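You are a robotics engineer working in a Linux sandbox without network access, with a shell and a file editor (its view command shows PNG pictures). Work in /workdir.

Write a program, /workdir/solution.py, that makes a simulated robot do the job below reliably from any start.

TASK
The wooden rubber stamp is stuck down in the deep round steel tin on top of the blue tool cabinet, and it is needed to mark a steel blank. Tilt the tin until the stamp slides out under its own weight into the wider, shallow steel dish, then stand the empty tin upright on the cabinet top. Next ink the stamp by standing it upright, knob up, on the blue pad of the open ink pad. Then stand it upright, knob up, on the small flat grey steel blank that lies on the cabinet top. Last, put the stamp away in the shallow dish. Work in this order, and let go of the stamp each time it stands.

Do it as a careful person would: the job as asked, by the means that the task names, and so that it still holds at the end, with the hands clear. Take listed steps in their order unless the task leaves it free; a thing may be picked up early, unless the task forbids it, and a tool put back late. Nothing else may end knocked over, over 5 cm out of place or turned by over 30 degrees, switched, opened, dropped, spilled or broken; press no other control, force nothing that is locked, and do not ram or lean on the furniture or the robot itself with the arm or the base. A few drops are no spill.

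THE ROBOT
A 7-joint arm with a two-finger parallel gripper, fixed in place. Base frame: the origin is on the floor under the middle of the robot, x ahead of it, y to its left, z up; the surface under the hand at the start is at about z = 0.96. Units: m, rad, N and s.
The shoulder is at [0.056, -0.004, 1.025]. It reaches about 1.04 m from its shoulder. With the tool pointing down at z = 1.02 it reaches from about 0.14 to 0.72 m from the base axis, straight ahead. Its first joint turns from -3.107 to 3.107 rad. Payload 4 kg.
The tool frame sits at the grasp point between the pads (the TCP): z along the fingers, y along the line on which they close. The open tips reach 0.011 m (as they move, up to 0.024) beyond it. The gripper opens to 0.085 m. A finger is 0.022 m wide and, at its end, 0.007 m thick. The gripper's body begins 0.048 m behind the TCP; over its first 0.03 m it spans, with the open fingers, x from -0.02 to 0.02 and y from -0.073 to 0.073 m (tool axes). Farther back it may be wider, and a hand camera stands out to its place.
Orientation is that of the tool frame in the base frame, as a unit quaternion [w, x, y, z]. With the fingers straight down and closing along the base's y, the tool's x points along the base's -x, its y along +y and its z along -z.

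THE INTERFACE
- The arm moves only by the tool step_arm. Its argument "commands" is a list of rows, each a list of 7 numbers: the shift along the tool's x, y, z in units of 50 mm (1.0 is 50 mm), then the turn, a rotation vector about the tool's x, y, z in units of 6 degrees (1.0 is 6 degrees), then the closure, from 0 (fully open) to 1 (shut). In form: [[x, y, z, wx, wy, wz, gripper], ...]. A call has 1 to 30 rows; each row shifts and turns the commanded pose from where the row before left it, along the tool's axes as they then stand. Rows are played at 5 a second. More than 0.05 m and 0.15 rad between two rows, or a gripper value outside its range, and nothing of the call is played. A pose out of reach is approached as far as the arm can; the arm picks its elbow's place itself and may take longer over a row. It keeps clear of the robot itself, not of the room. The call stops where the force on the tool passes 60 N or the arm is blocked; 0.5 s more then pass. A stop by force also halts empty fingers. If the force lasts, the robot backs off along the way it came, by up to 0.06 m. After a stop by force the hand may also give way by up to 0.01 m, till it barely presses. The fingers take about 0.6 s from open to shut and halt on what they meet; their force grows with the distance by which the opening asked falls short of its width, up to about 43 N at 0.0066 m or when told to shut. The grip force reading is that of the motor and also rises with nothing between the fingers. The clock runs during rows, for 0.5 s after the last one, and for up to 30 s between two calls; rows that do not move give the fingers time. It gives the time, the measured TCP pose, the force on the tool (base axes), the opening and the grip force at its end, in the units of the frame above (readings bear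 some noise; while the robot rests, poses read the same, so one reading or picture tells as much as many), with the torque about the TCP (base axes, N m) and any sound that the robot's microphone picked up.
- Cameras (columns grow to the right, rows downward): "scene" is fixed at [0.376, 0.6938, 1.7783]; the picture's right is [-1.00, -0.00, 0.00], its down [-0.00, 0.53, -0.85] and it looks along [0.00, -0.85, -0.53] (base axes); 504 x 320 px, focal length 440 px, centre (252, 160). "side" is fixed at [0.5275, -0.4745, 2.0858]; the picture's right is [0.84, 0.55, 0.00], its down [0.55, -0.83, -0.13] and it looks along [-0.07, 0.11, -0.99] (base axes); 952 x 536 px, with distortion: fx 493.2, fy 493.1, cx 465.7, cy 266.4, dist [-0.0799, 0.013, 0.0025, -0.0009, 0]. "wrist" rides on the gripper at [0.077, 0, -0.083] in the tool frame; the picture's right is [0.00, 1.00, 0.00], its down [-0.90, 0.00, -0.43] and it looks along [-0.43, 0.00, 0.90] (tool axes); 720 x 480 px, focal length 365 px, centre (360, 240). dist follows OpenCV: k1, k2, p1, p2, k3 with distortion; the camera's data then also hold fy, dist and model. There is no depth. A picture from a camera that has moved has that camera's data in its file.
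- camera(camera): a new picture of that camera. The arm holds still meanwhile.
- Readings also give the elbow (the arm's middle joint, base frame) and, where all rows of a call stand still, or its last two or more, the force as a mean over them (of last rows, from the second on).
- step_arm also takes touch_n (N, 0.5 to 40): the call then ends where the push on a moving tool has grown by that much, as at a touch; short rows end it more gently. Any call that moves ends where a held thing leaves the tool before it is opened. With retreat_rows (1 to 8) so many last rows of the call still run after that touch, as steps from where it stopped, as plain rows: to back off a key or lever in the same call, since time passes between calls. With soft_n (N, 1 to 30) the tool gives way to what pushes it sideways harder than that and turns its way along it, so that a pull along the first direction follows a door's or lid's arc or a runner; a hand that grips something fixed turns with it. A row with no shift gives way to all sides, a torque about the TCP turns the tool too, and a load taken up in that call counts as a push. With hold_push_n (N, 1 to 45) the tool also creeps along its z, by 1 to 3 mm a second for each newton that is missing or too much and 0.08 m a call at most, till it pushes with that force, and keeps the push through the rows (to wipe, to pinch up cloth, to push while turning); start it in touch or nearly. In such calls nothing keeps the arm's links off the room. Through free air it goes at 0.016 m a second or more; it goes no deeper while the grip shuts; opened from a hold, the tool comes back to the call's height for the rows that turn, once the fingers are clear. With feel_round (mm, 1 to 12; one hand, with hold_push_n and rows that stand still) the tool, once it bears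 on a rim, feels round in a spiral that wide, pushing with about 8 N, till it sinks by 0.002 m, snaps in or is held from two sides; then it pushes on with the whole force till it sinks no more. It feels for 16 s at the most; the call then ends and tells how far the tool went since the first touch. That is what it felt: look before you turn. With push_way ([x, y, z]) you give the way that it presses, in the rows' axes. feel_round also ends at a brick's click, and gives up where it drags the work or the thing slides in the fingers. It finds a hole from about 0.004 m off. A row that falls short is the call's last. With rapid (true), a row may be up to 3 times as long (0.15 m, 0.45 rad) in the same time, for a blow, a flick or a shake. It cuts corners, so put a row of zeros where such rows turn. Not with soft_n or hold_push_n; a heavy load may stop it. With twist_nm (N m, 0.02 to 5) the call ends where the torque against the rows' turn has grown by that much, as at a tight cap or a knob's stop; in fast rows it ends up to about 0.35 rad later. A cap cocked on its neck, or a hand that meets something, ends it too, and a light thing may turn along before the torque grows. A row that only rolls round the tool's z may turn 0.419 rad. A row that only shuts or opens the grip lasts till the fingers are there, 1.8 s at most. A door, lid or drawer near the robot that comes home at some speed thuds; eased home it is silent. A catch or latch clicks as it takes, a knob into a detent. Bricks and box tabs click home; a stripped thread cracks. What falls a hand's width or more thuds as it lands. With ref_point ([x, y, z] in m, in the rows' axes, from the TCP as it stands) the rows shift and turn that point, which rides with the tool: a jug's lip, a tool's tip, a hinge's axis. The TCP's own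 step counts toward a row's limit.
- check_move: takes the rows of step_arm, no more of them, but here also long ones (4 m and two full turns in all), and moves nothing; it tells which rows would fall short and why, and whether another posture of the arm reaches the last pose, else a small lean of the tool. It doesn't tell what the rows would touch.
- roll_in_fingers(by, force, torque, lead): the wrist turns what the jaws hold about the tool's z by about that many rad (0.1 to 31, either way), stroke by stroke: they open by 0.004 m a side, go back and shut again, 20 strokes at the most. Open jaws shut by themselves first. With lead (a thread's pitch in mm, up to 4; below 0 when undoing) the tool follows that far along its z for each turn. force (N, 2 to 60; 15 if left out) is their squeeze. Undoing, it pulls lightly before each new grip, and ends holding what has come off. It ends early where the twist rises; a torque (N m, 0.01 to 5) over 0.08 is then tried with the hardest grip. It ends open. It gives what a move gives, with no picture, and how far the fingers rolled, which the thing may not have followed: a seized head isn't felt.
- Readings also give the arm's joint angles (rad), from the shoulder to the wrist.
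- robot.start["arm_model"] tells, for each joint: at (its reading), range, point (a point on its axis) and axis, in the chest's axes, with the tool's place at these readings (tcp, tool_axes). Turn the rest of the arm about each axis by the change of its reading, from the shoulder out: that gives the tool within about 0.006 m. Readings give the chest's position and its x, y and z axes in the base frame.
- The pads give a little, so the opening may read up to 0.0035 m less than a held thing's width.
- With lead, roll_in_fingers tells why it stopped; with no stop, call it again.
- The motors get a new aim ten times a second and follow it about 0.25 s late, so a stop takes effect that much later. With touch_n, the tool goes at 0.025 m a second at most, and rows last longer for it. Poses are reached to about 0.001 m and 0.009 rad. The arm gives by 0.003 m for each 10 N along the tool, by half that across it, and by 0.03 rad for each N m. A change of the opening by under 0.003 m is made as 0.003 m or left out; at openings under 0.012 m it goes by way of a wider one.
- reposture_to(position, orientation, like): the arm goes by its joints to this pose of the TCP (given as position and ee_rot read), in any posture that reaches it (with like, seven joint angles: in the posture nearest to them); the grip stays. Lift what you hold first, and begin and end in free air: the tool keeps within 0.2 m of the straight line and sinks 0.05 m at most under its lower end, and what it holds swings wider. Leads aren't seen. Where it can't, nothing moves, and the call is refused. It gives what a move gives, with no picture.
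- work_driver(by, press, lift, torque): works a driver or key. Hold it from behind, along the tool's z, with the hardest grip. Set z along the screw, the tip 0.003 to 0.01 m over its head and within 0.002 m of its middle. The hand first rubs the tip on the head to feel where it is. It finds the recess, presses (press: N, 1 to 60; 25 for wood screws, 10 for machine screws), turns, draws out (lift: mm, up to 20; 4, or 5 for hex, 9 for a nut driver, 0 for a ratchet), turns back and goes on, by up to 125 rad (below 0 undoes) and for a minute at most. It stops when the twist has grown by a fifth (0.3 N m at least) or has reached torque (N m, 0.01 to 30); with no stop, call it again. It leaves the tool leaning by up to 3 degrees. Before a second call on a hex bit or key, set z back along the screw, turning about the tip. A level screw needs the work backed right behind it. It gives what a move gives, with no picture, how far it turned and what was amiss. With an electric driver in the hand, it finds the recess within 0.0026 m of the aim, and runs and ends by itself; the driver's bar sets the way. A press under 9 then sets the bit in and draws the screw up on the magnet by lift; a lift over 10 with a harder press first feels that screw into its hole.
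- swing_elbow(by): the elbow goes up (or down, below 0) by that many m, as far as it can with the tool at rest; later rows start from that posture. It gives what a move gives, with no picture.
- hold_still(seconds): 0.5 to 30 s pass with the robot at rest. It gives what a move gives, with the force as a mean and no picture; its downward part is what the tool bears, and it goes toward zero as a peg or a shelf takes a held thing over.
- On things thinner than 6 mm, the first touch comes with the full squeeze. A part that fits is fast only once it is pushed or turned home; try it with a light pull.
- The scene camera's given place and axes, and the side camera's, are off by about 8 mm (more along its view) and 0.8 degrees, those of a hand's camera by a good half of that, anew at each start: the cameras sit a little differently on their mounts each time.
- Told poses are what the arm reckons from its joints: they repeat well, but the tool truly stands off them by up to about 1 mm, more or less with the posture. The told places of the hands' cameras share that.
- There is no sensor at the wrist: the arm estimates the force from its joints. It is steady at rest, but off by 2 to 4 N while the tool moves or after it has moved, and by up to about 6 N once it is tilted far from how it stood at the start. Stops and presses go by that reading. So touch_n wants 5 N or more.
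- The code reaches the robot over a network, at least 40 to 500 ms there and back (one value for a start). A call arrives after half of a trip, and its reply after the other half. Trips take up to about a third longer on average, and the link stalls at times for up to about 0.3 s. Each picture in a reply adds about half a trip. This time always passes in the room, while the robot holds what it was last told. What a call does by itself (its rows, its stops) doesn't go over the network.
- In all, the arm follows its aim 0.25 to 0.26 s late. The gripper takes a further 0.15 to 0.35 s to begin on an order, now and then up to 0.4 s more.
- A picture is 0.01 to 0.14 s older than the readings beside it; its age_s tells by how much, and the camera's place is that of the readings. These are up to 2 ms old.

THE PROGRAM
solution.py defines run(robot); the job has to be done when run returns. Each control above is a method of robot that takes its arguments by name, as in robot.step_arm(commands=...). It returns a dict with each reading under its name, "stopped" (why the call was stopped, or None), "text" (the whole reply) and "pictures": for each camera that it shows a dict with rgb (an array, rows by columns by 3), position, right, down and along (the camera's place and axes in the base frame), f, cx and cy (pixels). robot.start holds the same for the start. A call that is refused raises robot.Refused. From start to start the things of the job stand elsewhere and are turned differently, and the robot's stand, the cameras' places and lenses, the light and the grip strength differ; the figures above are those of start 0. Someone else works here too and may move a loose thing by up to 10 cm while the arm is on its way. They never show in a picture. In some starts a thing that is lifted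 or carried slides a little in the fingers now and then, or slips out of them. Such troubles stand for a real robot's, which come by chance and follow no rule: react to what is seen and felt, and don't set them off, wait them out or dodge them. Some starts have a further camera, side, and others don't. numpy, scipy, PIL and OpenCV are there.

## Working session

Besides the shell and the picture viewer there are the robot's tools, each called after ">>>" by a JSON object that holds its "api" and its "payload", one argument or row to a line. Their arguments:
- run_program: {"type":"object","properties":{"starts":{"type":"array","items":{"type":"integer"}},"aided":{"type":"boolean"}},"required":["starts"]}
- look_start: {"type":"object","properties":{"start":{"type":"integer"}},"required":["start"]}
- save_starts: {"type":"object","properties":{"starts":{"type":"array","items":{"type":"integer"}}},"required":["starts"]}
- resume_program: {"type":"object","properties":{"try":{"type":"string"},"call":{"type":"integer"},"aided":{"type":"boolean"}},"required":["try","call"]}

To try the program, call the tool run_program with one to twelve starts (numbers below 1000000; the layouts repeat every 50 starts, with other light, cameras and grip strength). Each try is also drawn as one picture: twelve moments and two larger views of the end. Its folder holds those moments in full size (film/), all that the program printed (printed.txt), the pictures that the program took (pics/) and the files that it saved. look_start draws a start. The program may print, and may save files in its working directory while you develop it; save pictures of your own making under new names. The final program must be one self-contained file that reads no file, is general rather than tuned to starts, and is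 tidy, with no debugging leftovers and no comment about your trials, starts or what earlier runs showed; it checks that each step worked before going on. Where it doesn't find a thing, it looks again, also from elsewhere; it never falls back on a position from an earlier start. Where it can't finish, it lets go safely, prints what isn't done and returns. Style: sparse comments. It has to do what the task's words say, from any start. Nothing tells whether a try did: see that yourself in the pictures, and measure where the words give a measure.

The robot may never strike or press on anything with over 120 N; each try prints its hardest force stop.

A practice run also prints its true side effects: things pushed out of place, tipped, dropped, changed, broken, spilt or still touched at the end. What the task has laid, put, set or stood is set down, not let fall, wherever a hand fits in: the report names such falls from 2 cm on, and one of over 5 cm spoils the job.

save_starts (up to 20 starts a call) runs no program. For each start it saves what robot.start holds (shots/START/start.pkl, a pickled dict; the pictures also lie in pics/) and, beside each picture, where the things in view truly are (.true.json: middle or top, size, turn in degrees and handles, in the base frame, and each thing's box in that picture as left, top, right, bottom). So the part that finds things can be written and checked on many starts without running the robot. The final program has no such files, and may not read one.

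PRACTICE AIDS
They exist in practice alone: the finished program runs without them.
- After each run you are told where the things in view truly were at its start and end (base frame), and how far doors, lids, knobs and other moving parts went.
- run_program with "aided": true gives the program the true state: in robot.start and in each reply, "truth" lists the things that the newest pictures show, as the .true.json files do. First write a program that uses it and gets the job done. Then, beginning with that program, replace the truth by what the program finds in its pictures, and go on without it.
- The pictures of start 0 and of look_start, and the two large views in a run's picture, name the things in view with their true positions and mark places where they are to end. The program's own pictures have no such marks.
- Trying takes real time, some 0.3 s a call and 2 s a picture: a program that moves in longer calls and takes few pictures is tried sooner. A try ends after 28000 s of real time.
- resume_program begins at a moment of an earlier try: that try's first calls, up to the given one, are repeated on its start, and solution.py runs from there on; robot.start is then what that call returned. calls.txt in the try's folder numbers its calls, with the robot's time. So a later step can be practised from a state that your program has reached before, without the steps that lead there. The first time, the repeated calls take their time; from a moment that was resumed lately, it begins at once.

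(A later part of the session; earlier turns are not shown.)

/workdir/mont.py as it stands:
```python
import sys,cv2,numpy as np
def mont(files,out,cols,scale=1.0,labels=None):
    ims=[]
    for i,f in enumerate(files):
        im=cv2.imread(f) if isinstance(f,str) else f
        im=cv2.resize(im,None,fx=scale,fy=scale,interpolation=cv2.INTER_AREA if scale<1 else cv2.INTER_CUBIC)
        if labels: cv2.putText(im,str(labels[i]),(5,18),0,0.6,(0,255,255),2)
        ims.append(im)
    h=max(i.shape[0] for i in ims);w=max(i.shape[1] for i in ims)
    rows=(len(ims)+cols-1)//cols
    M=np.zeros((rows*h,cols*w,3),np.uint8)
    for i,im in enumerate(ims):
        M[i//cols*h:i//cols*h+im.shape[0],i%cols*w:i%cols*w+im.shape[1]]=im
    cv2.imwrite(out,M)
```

```bash
cd /workdir; cat src/f_job.py
```

```text
# ---------------------------------------------------------------- the job

GOOD_MATCH, GOOD_FIT = 0.8, 0.5
GRIP_WIDTHS = {"tin": (0.003, 0.016), "stamp": (0.009, 0.04)}
SWEEP = [(-0.15, 0.0, 0.2, 0.38), (0.15, 0.0, 0.2, 0.38), (0.0, 0.0, 0.25, 0.46),
         (0.19, -0.1, 0.14, 0.3), (0.19, 0.1, 0.14, 0.3), (-0.19, 0.1, 0.14, 0.3), (-0.19, -0.1, 0.14, 0.3)]


def apart(a, b, height=0.0):
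    return norm(along(a - b, height))


class Job:
    def __init__(self, robot):
        self.robot, self.arm = robot, Arm(robot)
        self.load = self.held = self.sighting = self.tin_home = None
        self.balance = np.ones(3, np.float32)
        pictures = robot.start["pictures"]
        self.picture = pictures["wrist"]
        self.told = inv(self.arm.T) @ camera_pose(self.picture)
        self.mount = calibrate([View(self.picture)], self.told)[0]
        self.room = Room(self.arm.kin, find_cabinet([self.view(self.picture), View(pictures["scene"])], 4)[0])
        self.things = self.room.things
        self.shots = []  #DBG

    # moving

    def balls(self):
        return with_load(self.arm.width, self.load, self.held)

    def holds(self):
        low, high = GRIP_WIDTHS[self.load]
        return low < self.arm.width < high

    def move(self, poses, step=0.03, angle=0.12, **options):
        arrived = self.arm.move(poses, step, angle, **options)
        if self.load and not self.holds():
            raise Trouble(f"the {self.load} has slipped out of the fingers")
        if not arrived:
            raise Trouble(f"the arm did not get there ({self.arm.stopped or 'it fell short'})")

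    def rise(self, room):
        """Go straight up till the hand and its load are that far over everything."""
        lowest = placed(self.arm.T, self.balls())[:, 2].min()
        if lowest < TOP + room:
            self.arm.move([self.arm.kin.drawn_in(raised(self.arm.T, h), 0.0) if h > 0.06 else raised(self.arm.T, h)
                           for h in np.linspace(0, TOP + room - lowest, 5)[1:]])

    def untwist(self):
        """Take up an easy posture of the arm, high over the cabinet."""
        kin = self.arm.kin
        self.rise(0.15)
        middle = (self.room.cabinet @ [0, -0.08, 0.25, 1])[:3]
        poses = pose(middle) @ self.headings()
        joints = np.concatenate([kin.solve(poses, branch) for branch in (1, -1)])
        best = np.argmin(strain(kin.margin(joints), 0.0, 0.7) + 0.05 * norm(joints - self.arm.q))
        self.arm.reposture(poses[best % len(poses)], joints[best])

    def plan(self, planner, what):
        plan = planner()
        if plan is None:
            self.untwist()
            plan = planner()
        if plan is None:
            raise Trouble(f"there is no way to {what}")
        return plan

    def grasp(self, name, grasp):
        """Go down on a thing, grip it and lift it."""
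        self.move([grasp], 0.006, touch_n=10)
        self.arm.grip(0.0)
        self.load, self.held, self.sighting = name, inv(self.arm.T) @ self.things.pop(name), None
        if not self.holds():
            self.arm.grip(PINCH_OPENING if name == "tin" else KNOB_OPENING)
            self.things[name], self.load = self.arm.T @ self.held, None
            raise Trouble(f"the fingers missed the {name}")
        self.move([raised(self.arm.T, 0.03)], 0.01)

    def set_down(self, put, slack=0.012):
        """Lower the load till it bears, let go and draw back."""
        self.move([raised(put, 0.012 + slack)], 0.006, touch_n=8)
        for _ in range(3):
            self.arm.move([raised(put, -slack)], 0.001, touch_n=6)
            if not self.holds():
                raise Trouble(f"the {self.load} has slipped out of the fingers")
            if self.arm.force[2] > 2 or self.arm.T[2, 3] < put[2, 3] + 0.003:
                break
        log('  touched at', (self.arm.T[2, 3] - put[2, 3]) * 1000)  #DBG
        if not self.arm.stopped:
            raise Trouble(f"the {self.load} met nothing to stand on")
        self.let_go()

    def let_go(self):
        self.arm.grip(PINCH_OPENING if self.load == "tin" else KNOB_OPENING + 0.006)
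        self.things[self.load], self.load = self.arm.T @ self.held, None
        self.move([raised(self.arm.T, 0.05)], 0.012)

    def recover(self):
        self.sighting = None
        if self.load and not self.holds():
            self.things[self.load], self.load = standing(*(self.arm.T @ self.held)[:2, 3]), None
        self.rise(0.04 if self.load else 0.12)

    # looking

    def view(self, picture):
        hand = camera_pose(picture) @ inv(self.told)
        view = View(picture, hand @ self.mount, hand, self.arm.width)
        return view

    def snap(self):
        reply = self.robot.camera(camera="wrist")
        self.picture = reply["pictures"]["wrist"]
        self.shots.append((self.picture, self.mount, self.told, self.arm.width, self.load, self.held, reply.get('truth'), self.balance))  #DBG
        log('picture', len(self.shots), *[(t['name'][-5:], t['centre'], t['yaw'], t['tilt'], t.get('handles')) for t in reply.get('truth', []) if t['name'] in ('rubber stamp', 'scrap tin')])  #DBG
        return self.view(self.picture)

    def past_load(self, view):
        if self.load:
            view.hide(apply(view.hand @ self.held, TIN_POINTS if self.load == "tin" else STAMP_POINTS))
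        return view

    def headings(self):
        """The ways in which the hand may be turned: a load upright, else the camera looking down."""
        return turn(2, YAWS) @ pose(R=self.held[:3, :3].T) if self.load else LOOKING_DOWN

    def look(self, point, radius, distance):
        if not self.load and self.arm.width < OPEN - 0.005:
            self.rise(0.11)
            self.arm.grip(OPEN)
        turned = np.concatenate([self.headings(), LOOKING_DOWN]) if self.load == "stamp" else self.headings()
        view = self.past_load(self.view(self.picture))
        self.move(self.plan(lambda: plan_look(self.room, self.arm, self.balls(), view, turned, point, radius, distance),
                            "look there"))
        view = self.past_load(self.snap())
        self.notice_moves(view)
        return view

    def find(self, view, name, reach=0.13, least_seen=0.7):
        return find(view, name, self.room.cabinet, self.things, self.things.get(name), reach, least_seen)

    def notice_moves(self, view):
        for name in SHAPES:
            if name in self.things and in_sight(view, name, self.things[name]) > 0.3:
                T, match = self.find(view, name)
                if match > 0.87 and apart(T, self.things[name]) > 0.012:
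                    log('MOVED', name)  #DBG
                    self.things[name] = T

    def still_there(self, view, name):
        if in_sight(view, name, self.things[name]) > 0.12 and self.find(view, name, 0.006, 0.1)[1] < 0.55:
            raise Trouble(f"the {name} is no longer where it was")

    def sweep(self, around=None):
        spots = [((self.room.cabinet @ [x, y, 0.02, 1])[:3], radius, distance) for x, y, radius, distance in SWEEP]
        if around is not None:
            spots = [(around, 0.17, 0.36)] + sorted(spots, key=lambda spot: norm(spot[0] - around) - spot[2])
        return spots

    def survey(self):
        pictures, matches = [self.picture], {}
        for n, spot in enumerate(self.sweep()):
            self.look(*spot)
            pictures.append(self.picture)
            if n == 0:
                continue
            self.mount = calibrate([View(p) for p in pictures], self.told)[0]
            views = [self.view(p) for p in pictures]
            self.room.cabinet = find_cabinet(views, 2)[0]
            self.balance = white_balance(views[1], self.room.cabinet)
            log('cabinet', self.room.cabinet[:2, 3], bearing(self.room.cabinet[:3, 0]) / DEG)  #DBG
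            for name in SHAPES:
                for view in views[1:] if n == 1 else views[-1:]:
                    T, match = find(view, name, self.room.cabinet, self.things)
                    if match > matches.get(name, GOOD_MATCH):
                        self.things[name], matches[name] = T, match
            if len(self.things) == len(SHAPES) or n > 1 and set(SHAPES) - set(self.things) == {"tape"}:
                return
        raise Trouble("not found: " + ", ".join(set(SHAPES) - set(self.things) - {"tape"}))

    def locate(self, name):
        """Look at a thing from close by, and search for it if it has gone."""
        height = SHAPES[name][1] * UP
        spots = self.sweep(self.things[name][:3, 3] if name in self.things else None)
        for _ in range(len(spots) + 3):
            known = self.things.get(name)
            if known is None and not spots:
                break
            view = self.look(*(spots.pop(0) if known is None else (known[:3, 3] + height, 0.085, 0.24)))
            T, match = self.find(view, name)
            self.things.pop(name, None)
            if match > GOOD_MATCH:
                self.things[name] = T
                if known is not None and apart(T, known) < 0.04:
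                    return view
        raise Trouble(f"the {name} is not to be found")

    def spot_stamp(self, view):
        for uv in wood_spots(view, self.balance)[:4]:
            point = view.on_plane(uv, TOP + 0.035)
            if self.room.on_cabinet(point):
                level = self.room.level(*point[:2])
                T, quality = spot_stamp(view, self.balance, view.on_plane(uv, level + 0.025), level)
                if quality > GOOD_FIT:
                    return T
        return None

    def locate_stamp(self):
        known = self.things.get("stamp")
        spots = self.sweep(None if known is None else known[:3, 3])
        for _ in range(len(spots) + 3):
            if known is None and not spots:
                break
            middle = None if known is None else along(known, STAMP_MIDDLE)
            view = self.look(*(spots.pop(0) if known is None else (middle, 0.07, 0.21)))
            before, known = known, self.spot_stamp(view)
            if known is not None:
                self.things["stamp"] = known
                if before is not None and apart(known, before, STAMP_MIDDLE) < 0.05:
                    self.sighting = Silhouette(view, self.balance, along(known, STAMP_MIDDLE))
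                    return view
        raise Trouble("the stamp is not to be found")

    def refit(self):
        """See how the load sits in the fingers."""
        view = self.snap()
        guess = view.hand @ self.held
        if self.load == "tin":
            T, quality = fit_tin(view, guess, np.array([0.004, 0.001, 0.004, 0.03, 0.1, 0.05]), view.hand)
        else:
            knob = pose(along(guess, KNOB), view.hand[:3, :3])
            guesses = knob @ turn(1, np.array([0, -0.5, 0.5, -1.0, 1.0])) @ inv(knob) @ guess
            silhouette = Silhouette(view, self.balance, along(guess, 0.045))
            T, quality = fit_stamp([silhouette], [*guesses, *rolled(guess)[1:]],
                                   np.array([0.003, 0.001, 0.003, 0.05, 0.25, 0.06]), 40.0, KNOB, view.hand)
        if quality < GOOD_FIT:
            raise Trouble(f"the {self.load} is not seen in the fingers")
        self.held = inv(view.hand) @ T
        return self.past_load(view)

    # the tin

    def take_tin(self):
        self.locate("tin")
        way, grasp = self.plan(lambda: plan_pinch(self.room, self.arm), "grip the tin for pouring")
        self.move(way)
        self.arm.grip(PINCH_OPENING)
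        T, match = self.find(self.snap(), "tin", 0.015, 0.5)
        if match < 0.7:
            raise Trouble("the tin is no longer where it was")
        grasp, self.things["tin"] = T @ inv(self.things["tin"]) @ grasp, T
        self.tin_home = T[:3, 3]
        self.move([raised(grasp, 0.03)])
        self.grasp("tin", grasp)

    def pour(self, steepest):
        self.refit()
        self.locate("dish")
        way, path = self.plan(lambda: plan_pour(self.room, self.arm.q, self.arm.T, self.held, steepest), "pour")
        tins = path @ self.held
        self.move([*way, *path[1:POUR_FROM + 1]], 0.025, 0.1)
        self.still_there(self.refit(), "dish")
        path, merit = clear_pour(self.room, tins @ inv(self.held), self.held)
        if merit < 0:
            raise Trouble("the tin has shifted in the fingers")
        self.move([*path[POUR_FROM + 1:]], 0.008, 0.035)
        self.robot.hold_still(seconds=1.0)
        self.snap()  #DBG
        away = shift(*(-0.03 * tins[-1, :2, 2]), 0.03)
        self.move([away @ path[-1]], 0.008)
        self.snap()  #DBG
        self.move(raised(path[-3::-2], 0.04), 0.03, 0.14)

    def in_dish(self, stamp):
        return stamp is not None and apart(stamp, self.things["dish"], STAMP_MIDDLE) < DISH_R

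    def empty_tin(self):
        if not self.load:
            self.take_tin()
        for steepest in (STEEPEST, 135, 150):
            self.pour(steepest)
            stamp = self.spot_stamp(self.locate("dish"))
            if self.in_dish(stamp):
                self.things["stamp"] = stamp
                return
        raise Trouble("the stamp is not in the dish")

    def stand_tin(self):
        if self.load:
            self.refit()
            way, put = self.plan(lambda: plan_set_down(self.room, self.arm, "tin", self.held, PINCH_OPENING,
                                                       *tin_goals(self.room, self.tin_home)), "set the tin down")
            goal = put @ self.held
            self.move(way, 0.025, 0.1)
            self.refit()
            self.set_down(upright_at(goal, self.arm.T @ self.held) @ inv(self.held))
        self.locate("tin")

    # the stamp

    def aims(self, name, stamp):
        """Where the stamp is to go; failing that, where it would be easier to grip."""
        yield name, standing_goals(self.room, name)
        if name != "dish":
            yield "dish", standing_goals(self.room, "dish")
        yield "dish", lying_goals(self.room, stamp)

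    def take_stamp(self, name):
        if self.sighting is None:
            self.locate_stamp()
        stamp = self.things["stamp"]

        def planner():
            plans = (plan_pick(self.room, self.arm, *goals) for _, goals in self.aims(name, stamp))
            return next((plan for plan in plans if plan), None)

        way, grasp = self.plan(planner, "grip the stamp")
        self.move(way)
        self.arm.grip(KNOB_OPENING)
        second = Silhouette(self.snap(), self.balance, along(stamp, STAMP_MIDDLE))
        T, quality = fit_stamp([self.sighting, second], rolled(stamp),
                               np.array([0.003, 0.003, 0.003, 0.08, 0.08, 0.08]), 30.0)
        self.things["stamp"] = T
        if quality < GOOD_FIT or apart(T, stamp, KNOB) > 0.008:
            raise Trouble("the stamp is no longer where it was")
        grasp = pose(along(T - stamp, KNOB)) @ grasp
        grasp = raised(grasp, self.room.lift_needed(grasp[None], hand_balls(KNOB_OPENING), 0.001, ["stamp"])[0])
        self.move([raised(grasp, 0.035)])
        self.grasp("stamp", grasp)

    def put_stamp(self, name):
        self.refit()
        stamp = self.arm.T @ self.held

        def planner():
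            for place, goals in self.aims(name, stamp):
                plan = plan_set_down(self.room, self.arm, "stamp", self.held, KNOB_OPENING, *goals)
                if plan:
                    return place, plan
            return None

        self.locate(self.plan(planner, "set the stamp down")[0])
        place, (way, put) = self.plan(planner, "set the stamp down")
        goal = put @ self.held
        self.move(way, 0.025, 0.1)
        self.still_there(self.refit(), place)
        if norm(rotvec(goal @ inv(self.held) @ inv(put))) > 0.2:
            raise Trouble("the stamp has turned in the fingers")
        self.set_down(goal @ inv(self.held))

    def rests_on(self, name, view):
        stamp = self.things["stamp"]
        view.hide(apply(stamp, STAMP_POINTS))
        T, match = self.find(view, name, 0.13, 0.4)
        if match > 0.7:
            self.things[name] = T
        if name == "dish":
            return self.in_dish(stamp) and along(stamp, 0.01)[2] < TOP + DISH_H
        corners = np.abs(apply(inv(self.things[name]) @ stamp, box(0.029, 0.014, [0.0])))[:, :2]
        log('  margin', name, (np.array(SHAPES[name][0]) / 2 - corners).min(0) * 1000, tilt(stamp) / DEG)  #DBG
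        return tilt(stamp) < 12 * DEG and np.all(corners < np.array(SHAPES[name][0]) / 2 + 0.002)

    def bring(self, name):
        for _ in range(4):
            if not self.load:
                self.take_stamp(name)
            self.put_stamp(name)
            if self.rests_on(name, self.locate_stamp()):
                return
        raise Trouble(f"the stamp does not rest on the {name}")

    # the whole

    def persist(self, step, tries=7):
        for _ in range(tries):
            try:
                step()
                return True
            except (Trouble, self.robot.Refused) as trouble:
                print(trouble)
                self.recover()
        return False

    def give_up(self):
        if self.load:
            try:
                self.stand_tin() if self.load == "tin" else self.put_stamp("dish")
            except (Trouble, self.robot.Refused):
                self.recover()
        if self.load:
            self.arm.move([raised(self.arm.T, TOP - placed(self.arm.T, self.balls())[:, 2].min() - 0.01)],
                          0.003, touch_n=6)
            self.arm.grip(KNOB_OPENING)
            self.load = None
        self.rise(0.12)


def run(robot):
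    job = Job(robot)
    steps = [("find the things", job.survey),
             ("pour the stamp into the dish", job.empty_tin),
             ("stand the tin on the cabinet", job.stand_tin),
             ("ink the stamp", lambda: job.bring("pad")),
             ("stand the stamp on the blank", lambda: job.bring("blank")),
             ("put the stamp in the dish", lambda: job.bring("dish"))]
    for n, (_, step) in enumerate(steps):
        log('STEP', steps[n][0], job.arm.reply['t'])  #DBG
        if not job.persist(step):
            job.give_up()
            print("Not done:", "; ".join(name for name, _ in steps[n:]))
            pickle.dump(job.shots, open('shots.pkl', 'wb'))  #DBG
            return
    pickle.dump(job.shots, open('shots.pkl', 'wb'))  #DBG
    print("Done.")
```

```bash
cd /workdir; cat vw.py sv.py tab.py tp.py; ls runs; cut -c1-260 runs/010_start5/printed.txt | tail -70
```

```text
import sys,glob,pickle,cv2,numpy as np
from mont import mont
def rd(k): return glob.glob(f'runs/{int(k):03d}_*')[0]
if __name__=='__main__':
    d=rd(sys.argv[1]); fs=sorted(glob.glob(d+'/pics/*wrist.png'))
    fs=[f for f in fs if not f.split('/')[-1].startswith('000')]
    idx=[int(x) for x in sys.argv[2:]] or range(1,len(fs)+1)
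    cols=5 if len(idx)>12 else 4 if len(idx)>6 else 3 if len(idx)>4 else 2
    mont([fs[i-1] for i in idx],'v/m1.png',cols,{5:.5,4:.62,3:.8,2:1}[cols],list(idx))
import lib0
from lib0 import *
from mont import mont
from vw import rd
def shots(k): return pickle.load(open(rd(k)+'/shots.pkl','rb'))
def V(x):
    pic,mount,told,width=x[:4]
    hand=camera_pose(pic)@inv(told); return View(pic,hand@mount,hand,width)
def tr(x,name='rubber stamp'):
    return next((t for t in x[6] or [] if t['name']==name),None)
def draw(view,T=None,pts=None,mask=True,im=None,col=(0,255,0)):
    if im is None: im=view.rgb[...,::-1].astype(np.uint8).copy()
    if mask: cv2.drawContours(im,cv2.findContours((view.free>0).astype(np.uint8),cv2.RETR_LIST,cv2.CHAIN_APPROX_NONE)[0],-1,(255,0,255),1)
    if T is not None:
      for part in (STAMP_PARTS if pts is None else [pts]):
        uv=view.project(apply(T,part))
        if pts is None: cv2.polylines(im,[cv2.convexHull((uv*16).astype(np.int32))],True,col,1,cv2.LINE_AA,4)
        else:
            for p in uv: cv2.circle(im,(int(p[0]),int(p[1])),1,col,-1)
    return im
def ev(s): return cv2.cvtColor(((s.evidence+1)*127).astype(np.uint8),cv2.COLOR_GRAY2BGR)
import pickle,json,glob,os,sys
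import numpy as np
def truth(n):
    T={}
    for f in glob.glob(f'shots/{n}/pics/*.true.json'):
        for t in json.load(open(f))['things']: T[t['name']]=t
    return T
if __name__=='__main__':
  for n in sorted(int(x) for x in os.listdir('shots')):
    s=pickle.load(open(f'shots/{n}/start.pkl','rb'))
    T=truth(n)
    g=lambda k: T[k].get('centre',T[k].get('top'))[:2] if k in T else None
    d=np.array(g('steel parts dish'))-g('scrap tin')
    print(n,np.round(s['position'][:2],2),len(s['pictures']),'cab',g('tool cabinet top'),T['tool cabinet top']['yaw'],'tin',g('scrap tin'),'dish',g('steel parts dish'),'%.3f %d'%(np.hypot(*d),np.degrees(np.arctan2(d[1],d[0]))),'pad',g('ink pad'),'bl',g('short steel blank'),[k for k in T if k not in('tool cabinet top','scrap tin','steel parts dish','ink pad','short steel blank','rubber stamp','top tool cabinet drawer')], len({str(T[k]['size']) for k in T if 'size' in T[k]}&{'[0.11, 0.11, 0.075]','[0.15, 0.146, 0.042]','[0.062, 0.032, 0.078]','[0.11, 0.144, 0.016]','[0.1, 0.05, 0.008]'}))
import sys
import lib0
from lib0 import *
from tab import truth
NM={'tape':'masking tape','pad':'ink pad','dish':'steel parts dish','tin':'scrap tin','blank':'short steel blank'}
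L=[]
lib0.log=lambda *a:L.append(a)
def last():
    a=L[-1]; return f"[{a[2]}/{a[4]} c{a[6]:.2f} k{a[8]:.1f}]"
def world(n):
    s=pickle.load(open(f'shots/{n}/start.pkl','rb')); a=Arm(type('R',(),{'start':s})); Tr=truth(n)
    c=Tr['tool cabinet top']; cab=standing(*c['top'][:2],c['yaw']*DEG)
    room=Room(a.kin,cab)
    for k,v in NM.items():
        if v in Tr:
            t=Tr[v]; T=standing(*t['centre'][:2],t['yaw']*DEG)
            if k=='pad': T=T@shift(0,-0.036,0)
            room.things[k]=T
    view=View(s['pictures']['wrist'],None,a.T)
    return a,room,view
def go(a,path):
    a.q=a.kin.follow(a.q,list(path))[-1]; a.T=a.kin.chain(a.q)[0]
def sim(n):
    t0=time.time()
    a,room,view=world(n); out=f'{n}:'
    def look(p,r,d):
        way=plan_look(room,a,hand_balls(OPEN),view,LOOKING_DOWN,p,r,d); 
        if way is None: return ' LOOKFAIL'
        go(a,way); return ''
    out+=look(room.cabinet[:3,3],0.24,0.48)
    out+=look(room.things['tin'][:3,3]+[0,0,.075],0.1,0.25)
    p=plan_pinch(room,a); out+=' pinch'+last()
    if p is None: return out+' FAIL'
    way,grasp=p; go(a,[*way,grasp,raised(grasp,.03)]); tin=room.things.pop('tin'); held=inv(grasp)@tin
    p=plan_pour(room,a.q,a.T,held,STEEPEST); out+=' pour'+last()
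    if p is None: return out+' FAIL'
    way,path=p; go(a,[*way,*path]); end=path[-1]@held; pd=bearing(end[:3,2])
    lip=[apply(P@held,ring(TIN_R,TIN_H))[:,2].min()-TOP for P in path[[-6,-1]]]
    out+=f' lip{lip[0]*1000:.0f},{lip[1]*1000:.0f} dir{wrap(pd-bearing(room.things["dish"][:3,3]))/DEG:.0f}'
    go(a,raised(path[::-1],.03))
    p=plan_set_down(room,a,'tin',held,PINCH_OPENING,*tin_goals(room,tin[:3,3])); out+=' set'+last()
    if p is None: return out+' FAIL'
    go(a,[*p[0],p[1],raised(p[1],.06)]); room.things['tin']=p[1]@held; out+=' d%.0f'%(1000*norm((p[1]@held-tin)[:3,3]))
    d=room.things['dish'][:3,3]; rng=np.random.default_rng(n)
    off=rng.uniform(-0.005,0.015); pd+=rng.normal()*.2
    room.things['stamp']=resting(d[0]+off*np.cos(pd),d[1]+off*np.sin(pd),pd,TOP+DISH_FLOOR)[1]
    a.width=KNOB_OPENING
    for name in ('pad','blank','dish'):
        for k in range(4):
            S=room.things['stamp']
            out+=look(apply(S,[[0,0,.035]])[0],0.08,0.22)
            p=plan_pick(room,a,*standing_goals(room,name)); out+=f' | {name}'+last(); done=p is not None
            if p is None: p=plan_pick(room,a,*standing_goals(room,'dish')); out+=' VIA'+last()
            if p is None: p=plan_pick(room,a,*lying_goals(room,S)); out+=' LAY'+last()
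            if p is None: return out+' FAIL'
            way,grasp=p; go(a,[*way,grasp,raised(grasp,.04)]); held=inv(grasp)@room.things.pop('stamp')
            for kind,goals in enumerate([standing_goals(room,name),standing_goals(room,'dish'),lying_goals(room,S)]):
                p=plan_set_down(room,a,'stamp',held,KNOB_OPENING,*goals)
                if p: break
            if p is None: return out+' SETFAIL'
            put=p[1]; goal=put@held; done=kind==0
            out+=f' {180-tilt(grasp)/DEG:.0f}>{180-tilt(put)/DEG:.0f}'+('u' if put[2,0]<0 else '')
            go(a,[*p[0],p[1],raised(p[1],.06)]); room.things['stamp']=goal
            if done: break
    return out+f' q3={a.q[2]:.2f} {time.time()-t0:.0f}s'
if __name__=='__main__':
    from multiprocessing import Pool
    ns=[int(x) for x in sys.argv[1:]] or range(50)
    with Pool(2) as P:
        for o in P.imap(sim,ns): print(o,flush=True)
004_start2
005_start2
006_start2
007_start2
008_start2
009_start2
010_start0
010_start1
010_start2
010_start3
010_start4
010_start5
  reposture [-0.466, 0.443, -0.0, 0.994, 0.683, 1.543, -1.329] [-0.468, 0.447, 0.005, 0.984, 0.677, 1.546, -1.318] 209.2
  choose plan_pick 0 tried 1 comfort 0.0 cost inf
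  choose plan_pick 0 tried 1 comfort 0.0 cost inf
  choose plan_pick 0 tried 1 comfort 0.0 cost inf
there is no way to grip the stamp
  choose plan_look 400 tried 1 comfort 0.608 cost 0.084
  move 13 t 212.7 at [0.363, -0.272, 1.078] miss 1.2 0.003 q [-0.42, 0.23, -0.0, 1.59, 0.44, 1.39, -1.77] dq 0.01 F [-0.1, -0.2, 0.4] w 0.085
picture 25 ('p tin', [0.598, -0.224, 0.997], -58.0, 0, None) ('stamp', [0.345, -0.297, 0.978], 80.0, 97, [[0.323, -0.293, 0.975]])
  find pad [0.391, -0.421] 9.0 0.998
  find blank [0.422, -0.231] 70.0 0.874
  stamp fit [0.344, -0.297, 0.975] [0.322, -0.294, 0.974] tilt 92 yaw -98 xz 0.06 q 0.551 [1250, 1850, 1164]
  stamp fit [0.344, -0.297, 0.975] [0.322, -0.293, 0.974] tilt 92 yaw -99 xz 0.167 q 0.563 [1985, 1718, 1872, 1435, 1421, 1322]
  choose plan_pick 0 tried 1 comfort 0.0 cost inf
  choose plan_pick 0 tried 1 comfort 0.0 cost inf
  choose plan_pick 0 tried 1 comfort 0.0 cost inf
  move 4 t 218.4 at [0.363, -0.271, 1.12] miss 0.8 0.003 q [-0.41, 0.21, 0.0, 1.48, 0.43, 1.51, -1.72] dq 0.01 F [-1.0, -0.7, 0.7] w 0.085
  reposture [-0.466, 0.443, -0.0, 0.994, 0.683, 1.543, -1.329] [-0.464, 0.445, 0.014, 0.988, 0.672, 1.543, -1.321] 220.4
  choose plan_pick 0 tried 1 comfort 0.0 cost inf
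  choose plan_pick 0 tried 1 comfort 0.0 cost inf
  choose plan_pick 0 tried 1 comfort 0.0 cost inf
there is no way to grip the stamp
  choose plan_look 400 tried 1 comfort 0.61 cost 0.083
  move 13 t 223.8 at [0.363, -0.271, 1.08] miss 0.2 0.006 q [-0.4, 0.22, 0.0, 1.58, 0.44, 1.4, -1.77] dq 0.01 F [-1.3, -1.2, 0.9] w 0.085
picture 26 ('p tin', [0.598, -0.224, 0.997], -58.0, 0, None) ('stamp', [0.345, -0.297, 0.978], 80.0, 97, [[0.323, -0.293, 0.975]])
  find pad [0.391, -0.421] 9.0 1.006
  find blank [0.422, -0.231] 70.0 0.876
  stamp fit [0.344, -0.297, 0.974] [0.322, -0.294, 0.974] tilt 92 yaw -99 xz 0.041 q 0.548 [1265, 1850, 951]
  stamp fit [0.344, -0.297, 0.974] [0.323, -0.294, 0.974] tilt 92 yaw -99 xz 0.164 q 0.568 [1983, 1722, 1884, 1449, 1490, 1337]
  choose plan_pick 0 tried 1 comfort 0.0 cost inf
  choose plan_pick 0 tried 1 comfort 0.0 cost inf
  choose plan_pick 0 tried 1 comfort 0.0 cost inf
  move 4 t 229.5 at [0.363, -0.271, 1.12] miss 0.4 0.003 q [-0.4, 0.21, 0.01, 1.48, 0.43, 1.51, -1.72] dq 0.01 F [-0.9, -0.1, -0.7] w 0.085
  reposture [-0.466, 0.443, -0.0, 0.994, 0.683, 1.543, -1.329] [-0.457, 0.443, 0.026, 0.993, 0.668, 1.536, -1.321] 231.6
  choose plan_pick 0 tried 1 comfort 0.0 cost inf
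  choose plan_pick 0 tried 1 comfort 0.0 cost inf
  choose plan_pick 0 tried 1 comfort 0.0 cost inf
there is no way to grip the stamp
  choose plan_look 400 tried 1 comfort 0.611 cost 0.082
  move 13 t 235.0 at [0.362, -0.271, 1.081] miss 1.4 0.006 q [-0.4, 0.22, 0.02, 1.58, 0.44, 1.4, -1.77] dq 0.01 F [-0.8, -1.6, 0.0] w 0.085
picture 27 ('p tin', [0.598, -0.224, 0.997], -58.0, 0, None) ('stamp', [0.345, -0.297, 0.978], 80.0, 97, [[0.323, -0.293, 0.975]])
  find pad [0.391, -0.421] 9.0 1.003
  find blank [0.422, -0.231] 70.0 0.876
  stamp fit [0.344, -0.297, 0.975] [0.322, -0.294, 0.974] tilt 92 yaw -99 xz 0.051 q 0.542 [1251, 1840, 933]
  stamp fit [0.344, -0.297, 0.974] [0.322, -0.294, 0.974] tilt 92 yaw -99 xz 0.169 q 0.556 [1968, 1712, 1874, 1441, 1409, 1319]
  choose plan_pick 0 tried 1 comfort 0.0 cost inf
  choose plan_pick 0 tried 1 comfort 0.0 cost inf
  choose plan_pick 0 tried 1 comfort 0.0 cost inf
  move 4 t 240.3 at [0.362, -0.272, 1.12] miss 0.6 0.004 q [-0.39, 0.21, 0.02, 1.48, 0.43, 1.51, -1.71] dq 0.01 F [-0.4, -0.9, 0.1] w 0.085
  reposture [-0.466, 0.443, -0.0, 0.994, 0.683, 1.543, -1.329] [-0.461, 0.447, 0.016, 0.984, 0.672, 1.546, -1.316] 242.3
  choose plan_pick 0 tried 1 comfort 0.0 cost inf
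  choose plan_pick 0 tried 1 comfort 0.0 cost inf
  choose plan_pick 0 tried 1 comfort 0.0 cost inf
there is no way to grip the stamp
  choose plan_look 400 tried 1 comfort 0.61 cost 0.083
  move 13 t 245.7 at [0.363, -0.272, 1.079] miss 1.1 0.014 q [-0.43, 0.22, -0.03, 1.59, 0.45, 1.39, -1.78] dq 0.03 F [-1.0, -0.8, 0.4] w 0.085
picture 28 ('p tin', [0.598, -0.224, 0.997], -58.0, 0, None) ('stamp', [0.345, -0.297, 0.978], 80.0, 97, [[0.323, -0.293, 0.975]])
  find pad [0.391, -0.421] 9.0 0.994
  find blank [0.422, -0.231] 70.0 0.875
  stamp fit [0.344, -0.297, 0.975] [0.322, -0.294, 0.974] tilt 91 yaw -99 xz 0.074 q 0.533 [1227, 1818, 926]
  stamp fit [0.344, -0.297, 0.975] [0.322, -0.294, 0.974] tilt 92 yaw -99 xz 0.16 q 0.562 [1978, 1709, 1842, 1434, 1390, 1294]
  choose plan_pick 0 tried 1 comfort 0.0 cost inf
  choose plan_pick 0 tried 1 comfort 0.0 cost inf
  choose plan_pick 0 tried 1 comfort 0.0 cost inf
  move 4 t 251.3 at [0.364, -0.272, 1.12] miss 0.7 0.003 q [-0.43, 0.21, -0.02, 1.48, 0.44, 1.51, -1.73] dq 0.01 F [-1.8, 0.3, -0.5] w 0.085
  reposture [-0.466, 0.443, -0.0, 0.994, 0.683, 1.543, -1.329] [-0.452, 0.443, 0.033, 0.991, 0.667, 1.534, -1.319] 253.4
  choose plan_pick 0 tried 1 comfort 0.0 cost inf
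  choose plan_pick 0 tried 1 comfort 0.0 cost inf
  choose plan_pick 0 tried 1 comfort 0.0 cost inf
there is no way to grip the stamp
Not done: stand the stamp on the blank; put the stamp in the dish
```

```bash
cd /workdir; ls runs/010_start5 runs/010_start5/*/ | head -80
```

```text
runs/010_start5:
calls.txt
film
film.png
pics
printed.txt
shots.pkl
solution.py

runs/010_start5/film/:
00_0s.png
01_23s.png
02_41s.png
03_55s.png
04_74s.png
05_87s.png
06_113s.png
07_134s.png
08_168s.png
09_196s.png
10_232s.png
11_253s.png

runs/010_start5/pics/:
000_scene.json
000_scene.png
000_side.json
000_side.png
000_wrist.json
000_wrist.png
003_wrist.json
003_wrist.png
005_wrist.json
005_wrist.png
008_wrist.json
008_wrist.png
012_wrist.json
012_wrist.png
018_wrist.json
018_wrist.png
021_wrist.json
021_wrist.png
025_wrist.json
025_wrist.png
031_wrist.json
031_wrist.png
033_wrist.json
033_wrist.png
037_wrist.json
037_wrist.png
038_wrist.json
038_wrist.png
041_wrist.json
041_wrist.png
052_wrist.json
052_wrist.png
054_wrist.json
054_wrist.png
059_wrist.json
059_wrist.png
065_wrist.json
065_wrist.png
068_wrist.json
068_wrist.png
072_wrist.json
072_wrist.png
083_wrist.json
083_wrist.png
087_wrist.json
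087_wrist.png
092_wrist.json
092_wrist.png
097_wrist.json
097_wrist.png
099_wrist.json
099_wrist.png
104_wrist.json
104_wrist.png
109_wrist.json
109_wrist.png
```

```bash
cd /workdir; cat > vw.py <<'E'
import sys,glob,pickle,cv2,numpy as np
from mont import mont
def rd(k):
    k=str(k)
    if '_' in k:
        a,b=k.split('_'); return f'runs/{int(a):03d}_start{b}'
    return glob.glob(f'runs/{int(k):03d}_*')[0]
if __name__=='__main__':
    d=rd(sys.argv[1]); fs=sorted(glob.glob(d+'/pics/*wrist.png'))
    fs=[f for f in fs if not f.split('/')[-1].startswith('000')]
    idx=[int(x) for x in sys.argv[2:]] or range(1,len(fs)+1)
    cols=5 if len(idx)>12 else 4 if len(idx)>6 else 3 if len(idx)>4 else 2
    mont([fs[i-1] for i in idx],'v/m1.png',cols,{5:.5,4:.62,3:.8,2:1}[cols],list(idx))
E
cut -c1-230 runs/010_start5/printed.txt | sed -n '/STEP ink/,/picture 22/p' | sed 's/ q \[[^]]*\]//'; python3 vw.py 10_5 17 18 19 20 21 22
```

```text
STEP ink the stamp 94.0
  choose plan_look 400 tried 1 comfort 0.484 cost 0.087
  move 14 t 97.8 at [0.527, -0.453, 1.094] miss 1.1 0.004 dq 0.02 F [-0.1, -1.4, -2.0] w 0.085
picture 14 ('p tin', [0.598, -0.224, 0.997], -58.0, 0, None) ('stamp', [0.553, -0.447, 0.99], 120.0, 89, [[0.534, -0.458, 0.99]])
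  find tape [0.659, -0.597] 0.0 0.949
  find pad [0.424, -0.399] 102.0 0.653
  find dish [0.565, -0.439] 0.0 0.983
  stamp fit [0.552, -0.448, 0.987] [0.533, -0.459, 0.986] tilt 92 yaw -60 xz -0.001 q 0.829 [1255, 2755, 1861]
  stamp fit [0.552, -0.448, 0.986] [0.533, -0.459, 0.985] tilt 93 yaw -58 xz -0.13 q 0.863 [2872, 2765, 2761, 2435, 2457, 2005]
  choose plan_pick 2 tried 3 comfort 0.111 cost 6.276
  move 17 t 105.6 at [0.53, -0.455, 1.09] miss 1.0 0.004 dq 0.02 F [0.2, 0.7, -0.9] w 0.085
  move 17 t 109.6 at [0.531, -0.458, 1.051] miss 0.6 0.003 dq 0.03 F [-1.2, -0.4, 0.0] w 0.085
  grip 0.046 0.046 0.0 [-1.1, 0.0, -0.3] [('mean force', [-1.07, -0.09, -0.19])]
picture 15 ('p tin', [0.598, -0.224, 0.997], -58.0, 0, None) ('stamp', [0.553, -0.447, 0.99], 120.0, 89, [[0.534, -0.458, 0.99]])
  stamp fit [0.552, -0.447, 0.986] [0.533, -0.458, 0.986] tilt 91 yaw -59 xz -0.035 q 0.82 [7179, 6476, 6942, 5808, 6173, 5092]
  move 1 t 113.2 at [0.532, -0.458, 1.037] miss 0.4 0.003 dq 0.03 F [-0.1, 0.6, 1.3] w 0.046
  move 6 t 115.2 at [0.532, -0.457, 1.003] miss 0.6 0.005 dq 0.03 F [0.6, -1.0, -0.1] w 0.046
  grip 0.0 0.031 37.0 [0.5, -1.1, 0.2] [('mean force', [0.52, -1.12, 0.05])]
  move 4 t 118.3 at [0.532, -0.458, 1.032] miss 0.9 0.002 dq 0.03 F [-0.4, 0.0, -1.9] w 0.031
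picture 16 ('p tin', [0.598, -0.224, 0.997], -58.0, 0, None) ('stamp', [0.553, -0.447, 1.019], 120.0, 89, [[0.534, -0.458, 1.019]])
  stamp fit [0.554, -0.446, 1.016] [0.535, -0.457, 1.015] tilt 93 yaw -59 xz -0.021 q 0.92 [3720, 3467, 3409, 2681, 2962, 3252, 3300, 3015, 2980, 3064]
  choose plan_set_down 3 tried 4 comfort 0.059 cost 1.615
  choose plan_look 398 tried 1 comfort 0.277 cost 0.436
  move 18 t 124.6 at [0.378, -0.373, 1.196] miss 0.9 0.004 dq 0.03 F [0.3, -1.0, -1.1] w 0.031
picture 17 ('p tin', [0.598, -0.224, 0.997], -58.0, 0, None) ('stamp', [0.372, -0.353, 1.18], -166.0, 81, [[0.378, -0.374, 1.183]])
  find pad [0.391, -0.42] 8.0 0.969
  find dish [0.562, -0.435] 0.0 0.83
  find tin [0.594, -0.228] 0.0 0.665
  find blank [0.422, -0.242] 69.0 0.572
  find pad [0.391, -0.42] 8.0 0.969
  choose plan_set_down 3 tried 1 comfort 0.208 cost 1.598
  move 17 t 133.8 at [0.61, -0.466, 1.083] miss 1.3 0.003 dq 0.02 F [-1.3, -0.1, -1.5] w 0.031
  move 17 t 137.9 at [0.389, -0.403, 1.071] miss 1.0 0.008 dq 0.06 F [-2.0, -0.1, -0.4] w 0.031
picture 18 ('p tin', [0.598, -0.224, 0.997], -58.0, 0, None) ('stamp', [0.39, -0.418, 1.049], 177.0, 5, [[0.39, -0.416, 1.071]])
  stamp fit [0.389, -0.422, 1.046] [0.389, -0.421, 1.068] tilt 1 yaw -4 xz 0.003 q 0.924 [3854, 3562, 3584, 2814, 3160, 3420, 3384, 3121, 3045, 3162]
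  move 2 t 140.2 at [0.39, -0.402, 1.06] miss 0.5 0.007 dq 0.03 F [-2.1, -0.2, 0.8] w 0.031
  move 18 t 144.4 at [0.39, -0.402, 1.042] miss 0.3 0.008 dq 0.02 F [-2.1, 1.2, 0.3] w 0.031
  move 18 t 147.2 at [0.39, -0.402, 1.036] miss 12.2 0.008 dq 0.05 F [-1.7, 0.9, 1.4] w 0.031 stopped in row 10: the force on the tool changed by as much as was asked; the commanded 
  touched at 0.246
  grip 0.052 0.052 0.1 [-1.8, 0.9, 0.5] [('mean force', [-1.73, 1.0, 0.73])]
  move 5 t 150.0 at [0.389, -0.403, 1.086] miss 0.2 0.002 dq 0.03 F [-1.7, 1.0, 0.1] w 0.052
  move 4 t 151.4 at [0.389, -0.403, 1.114] miss 0.5 0.0 dq 0.03 F [-1.7, 1.2, -0.2] w 0.052
  grip 0.085 0.085 0.0 [-1.6, 1.3, -0.3] [('mean force', [-1.63, 1.33, -0.3])]
  choose plan_look 400 tried 2 comfort 0.199 cost 0.258
  move 24 t 159.2 at [0.397, -0.395, 1.108] miss 0.9 0.007 dq 0.63 F [-1.2, 0.3, 1.5] w 0.085
picture 19 ('p tin', [0.598, -0.224, 0.997], -58.0, 0, None) ('stamp', [0.39, -0.418, 1.013], 177.0, 0, [[0.39, -0.418, 1.035]])
  find pad [0.392, -0.419] 8.0 0.605
  find dish [0.564, -0.439] 0.0 0.42
  stamp fit [0.39, -0.419, 1.009] [0.39, -0.418, 1.031] tilt 1 yaw -3 xz -0.009 q 0.859 [3367, 1495, 1961]
  find pad [0.392, -0.419] 7.0 0.984
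  margin pad [16.762, 12.847] 1.034
STEP stand the stamp on the blank 159.2
  choose plan_pick 1391 tried 1 comfort 0.441 cost 0.379
  move 18 t 168.3 at [0.389, -0.418, 1.093] miss 0.6 0.005 dq 0.04 F [-0.3, 0.4, 0.8] w 0.085
  grip 0.046 0.046 0.0 [-0.5, 0.4, 0.5] [('mean force', [-0.41, 0.44, 0.53])]
picture 20 ('p tin', [0.598, -0.224, 0.997], -58.0, 0, None) ('stamp', [0.39, -0.418, 1.013], 177.0, 0, [[0.39, -0.418, 1.035]])
  stamp fit [0.391, -0.419, 1.01] [0.391, -0.418, 1.032] tilt 1 yaw -2 xz -0.014 q 0.758 [6203, 5407, 5360, 3503, 3469, 2100]
  move 1 t 172.0 at [0.391, -0.418, 1.078] miss 1.0 0.003 dq 0.02 F [0.1, -1.3, 0.7] w 0.046
  move 6 t 174.0 at [0.391, -0.417, 1.044] miss 1.0 0.003 dq 0.02 F [-0.9, -1.2, -0.8] w 0.046
  grip 0.0 0.031 36.8 [-0.8, -0.4, -0.6] [('mean force', [-0.94, -0.63, -0.75])]
  move 4 t 176.9 at [0.391, -0.418, 1.075] miss 0.2 0.0 dq 0.01 F [0.7, -1.3, -1.0] w 0.031
picture 21 ('p tin', [0.598, -0.224, 0.997], -58.0, 0, None) ('stamp', [0.39, -0.418, 1.043], 177.0, 0, [[0.39, -0.418, 1.065]])
  stamp fit [0.393, -0.419, 1.039] [0.392, -0.418, 1.061] tilt 2 yaw -3 xz 0.024 q 0.779 [3066, 2859, 2779, 2477, 2292, 2572, 2539, 2032, 1970, 1558]
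  choose plan_set_down 6 tried 1 comfort 0.601 cost 0.115
  choose plan_look 369 tried 1 comfort 0.408 cost 0.579
  move 15 t 181.7 at [0.392, -0.192, 1.171] miss 38.5 0.106 dq 0.07 F [-0.6, -0.5, -0.7] w 0.0 stopped in row 14: the held thing left the tool; the commanded pose is now the measured
the stamp has slipped out of the fingers
  grip 0.085 0.085 0.0 [-0.5, -0.8, -0.5] [('mean force', [-0.63, -0.82, -0.48])]
  choose plan_look 400 tried 1 comfort 0.529 cost 0.064
  move 8 t 185.4 at [0.408, -0.166, 1.1] miss 0.4 0.006 dq 0.01 F [0.1, -0.4, 0.8] w 0.085
picture 22 ('p tin', [0.598, -0.224, 0.997], -58.0, 0, None) ('stamp', [0.345, -0.297, 0.978], 80.0, 97, [[0.323, -0.293, 0.975]])
```

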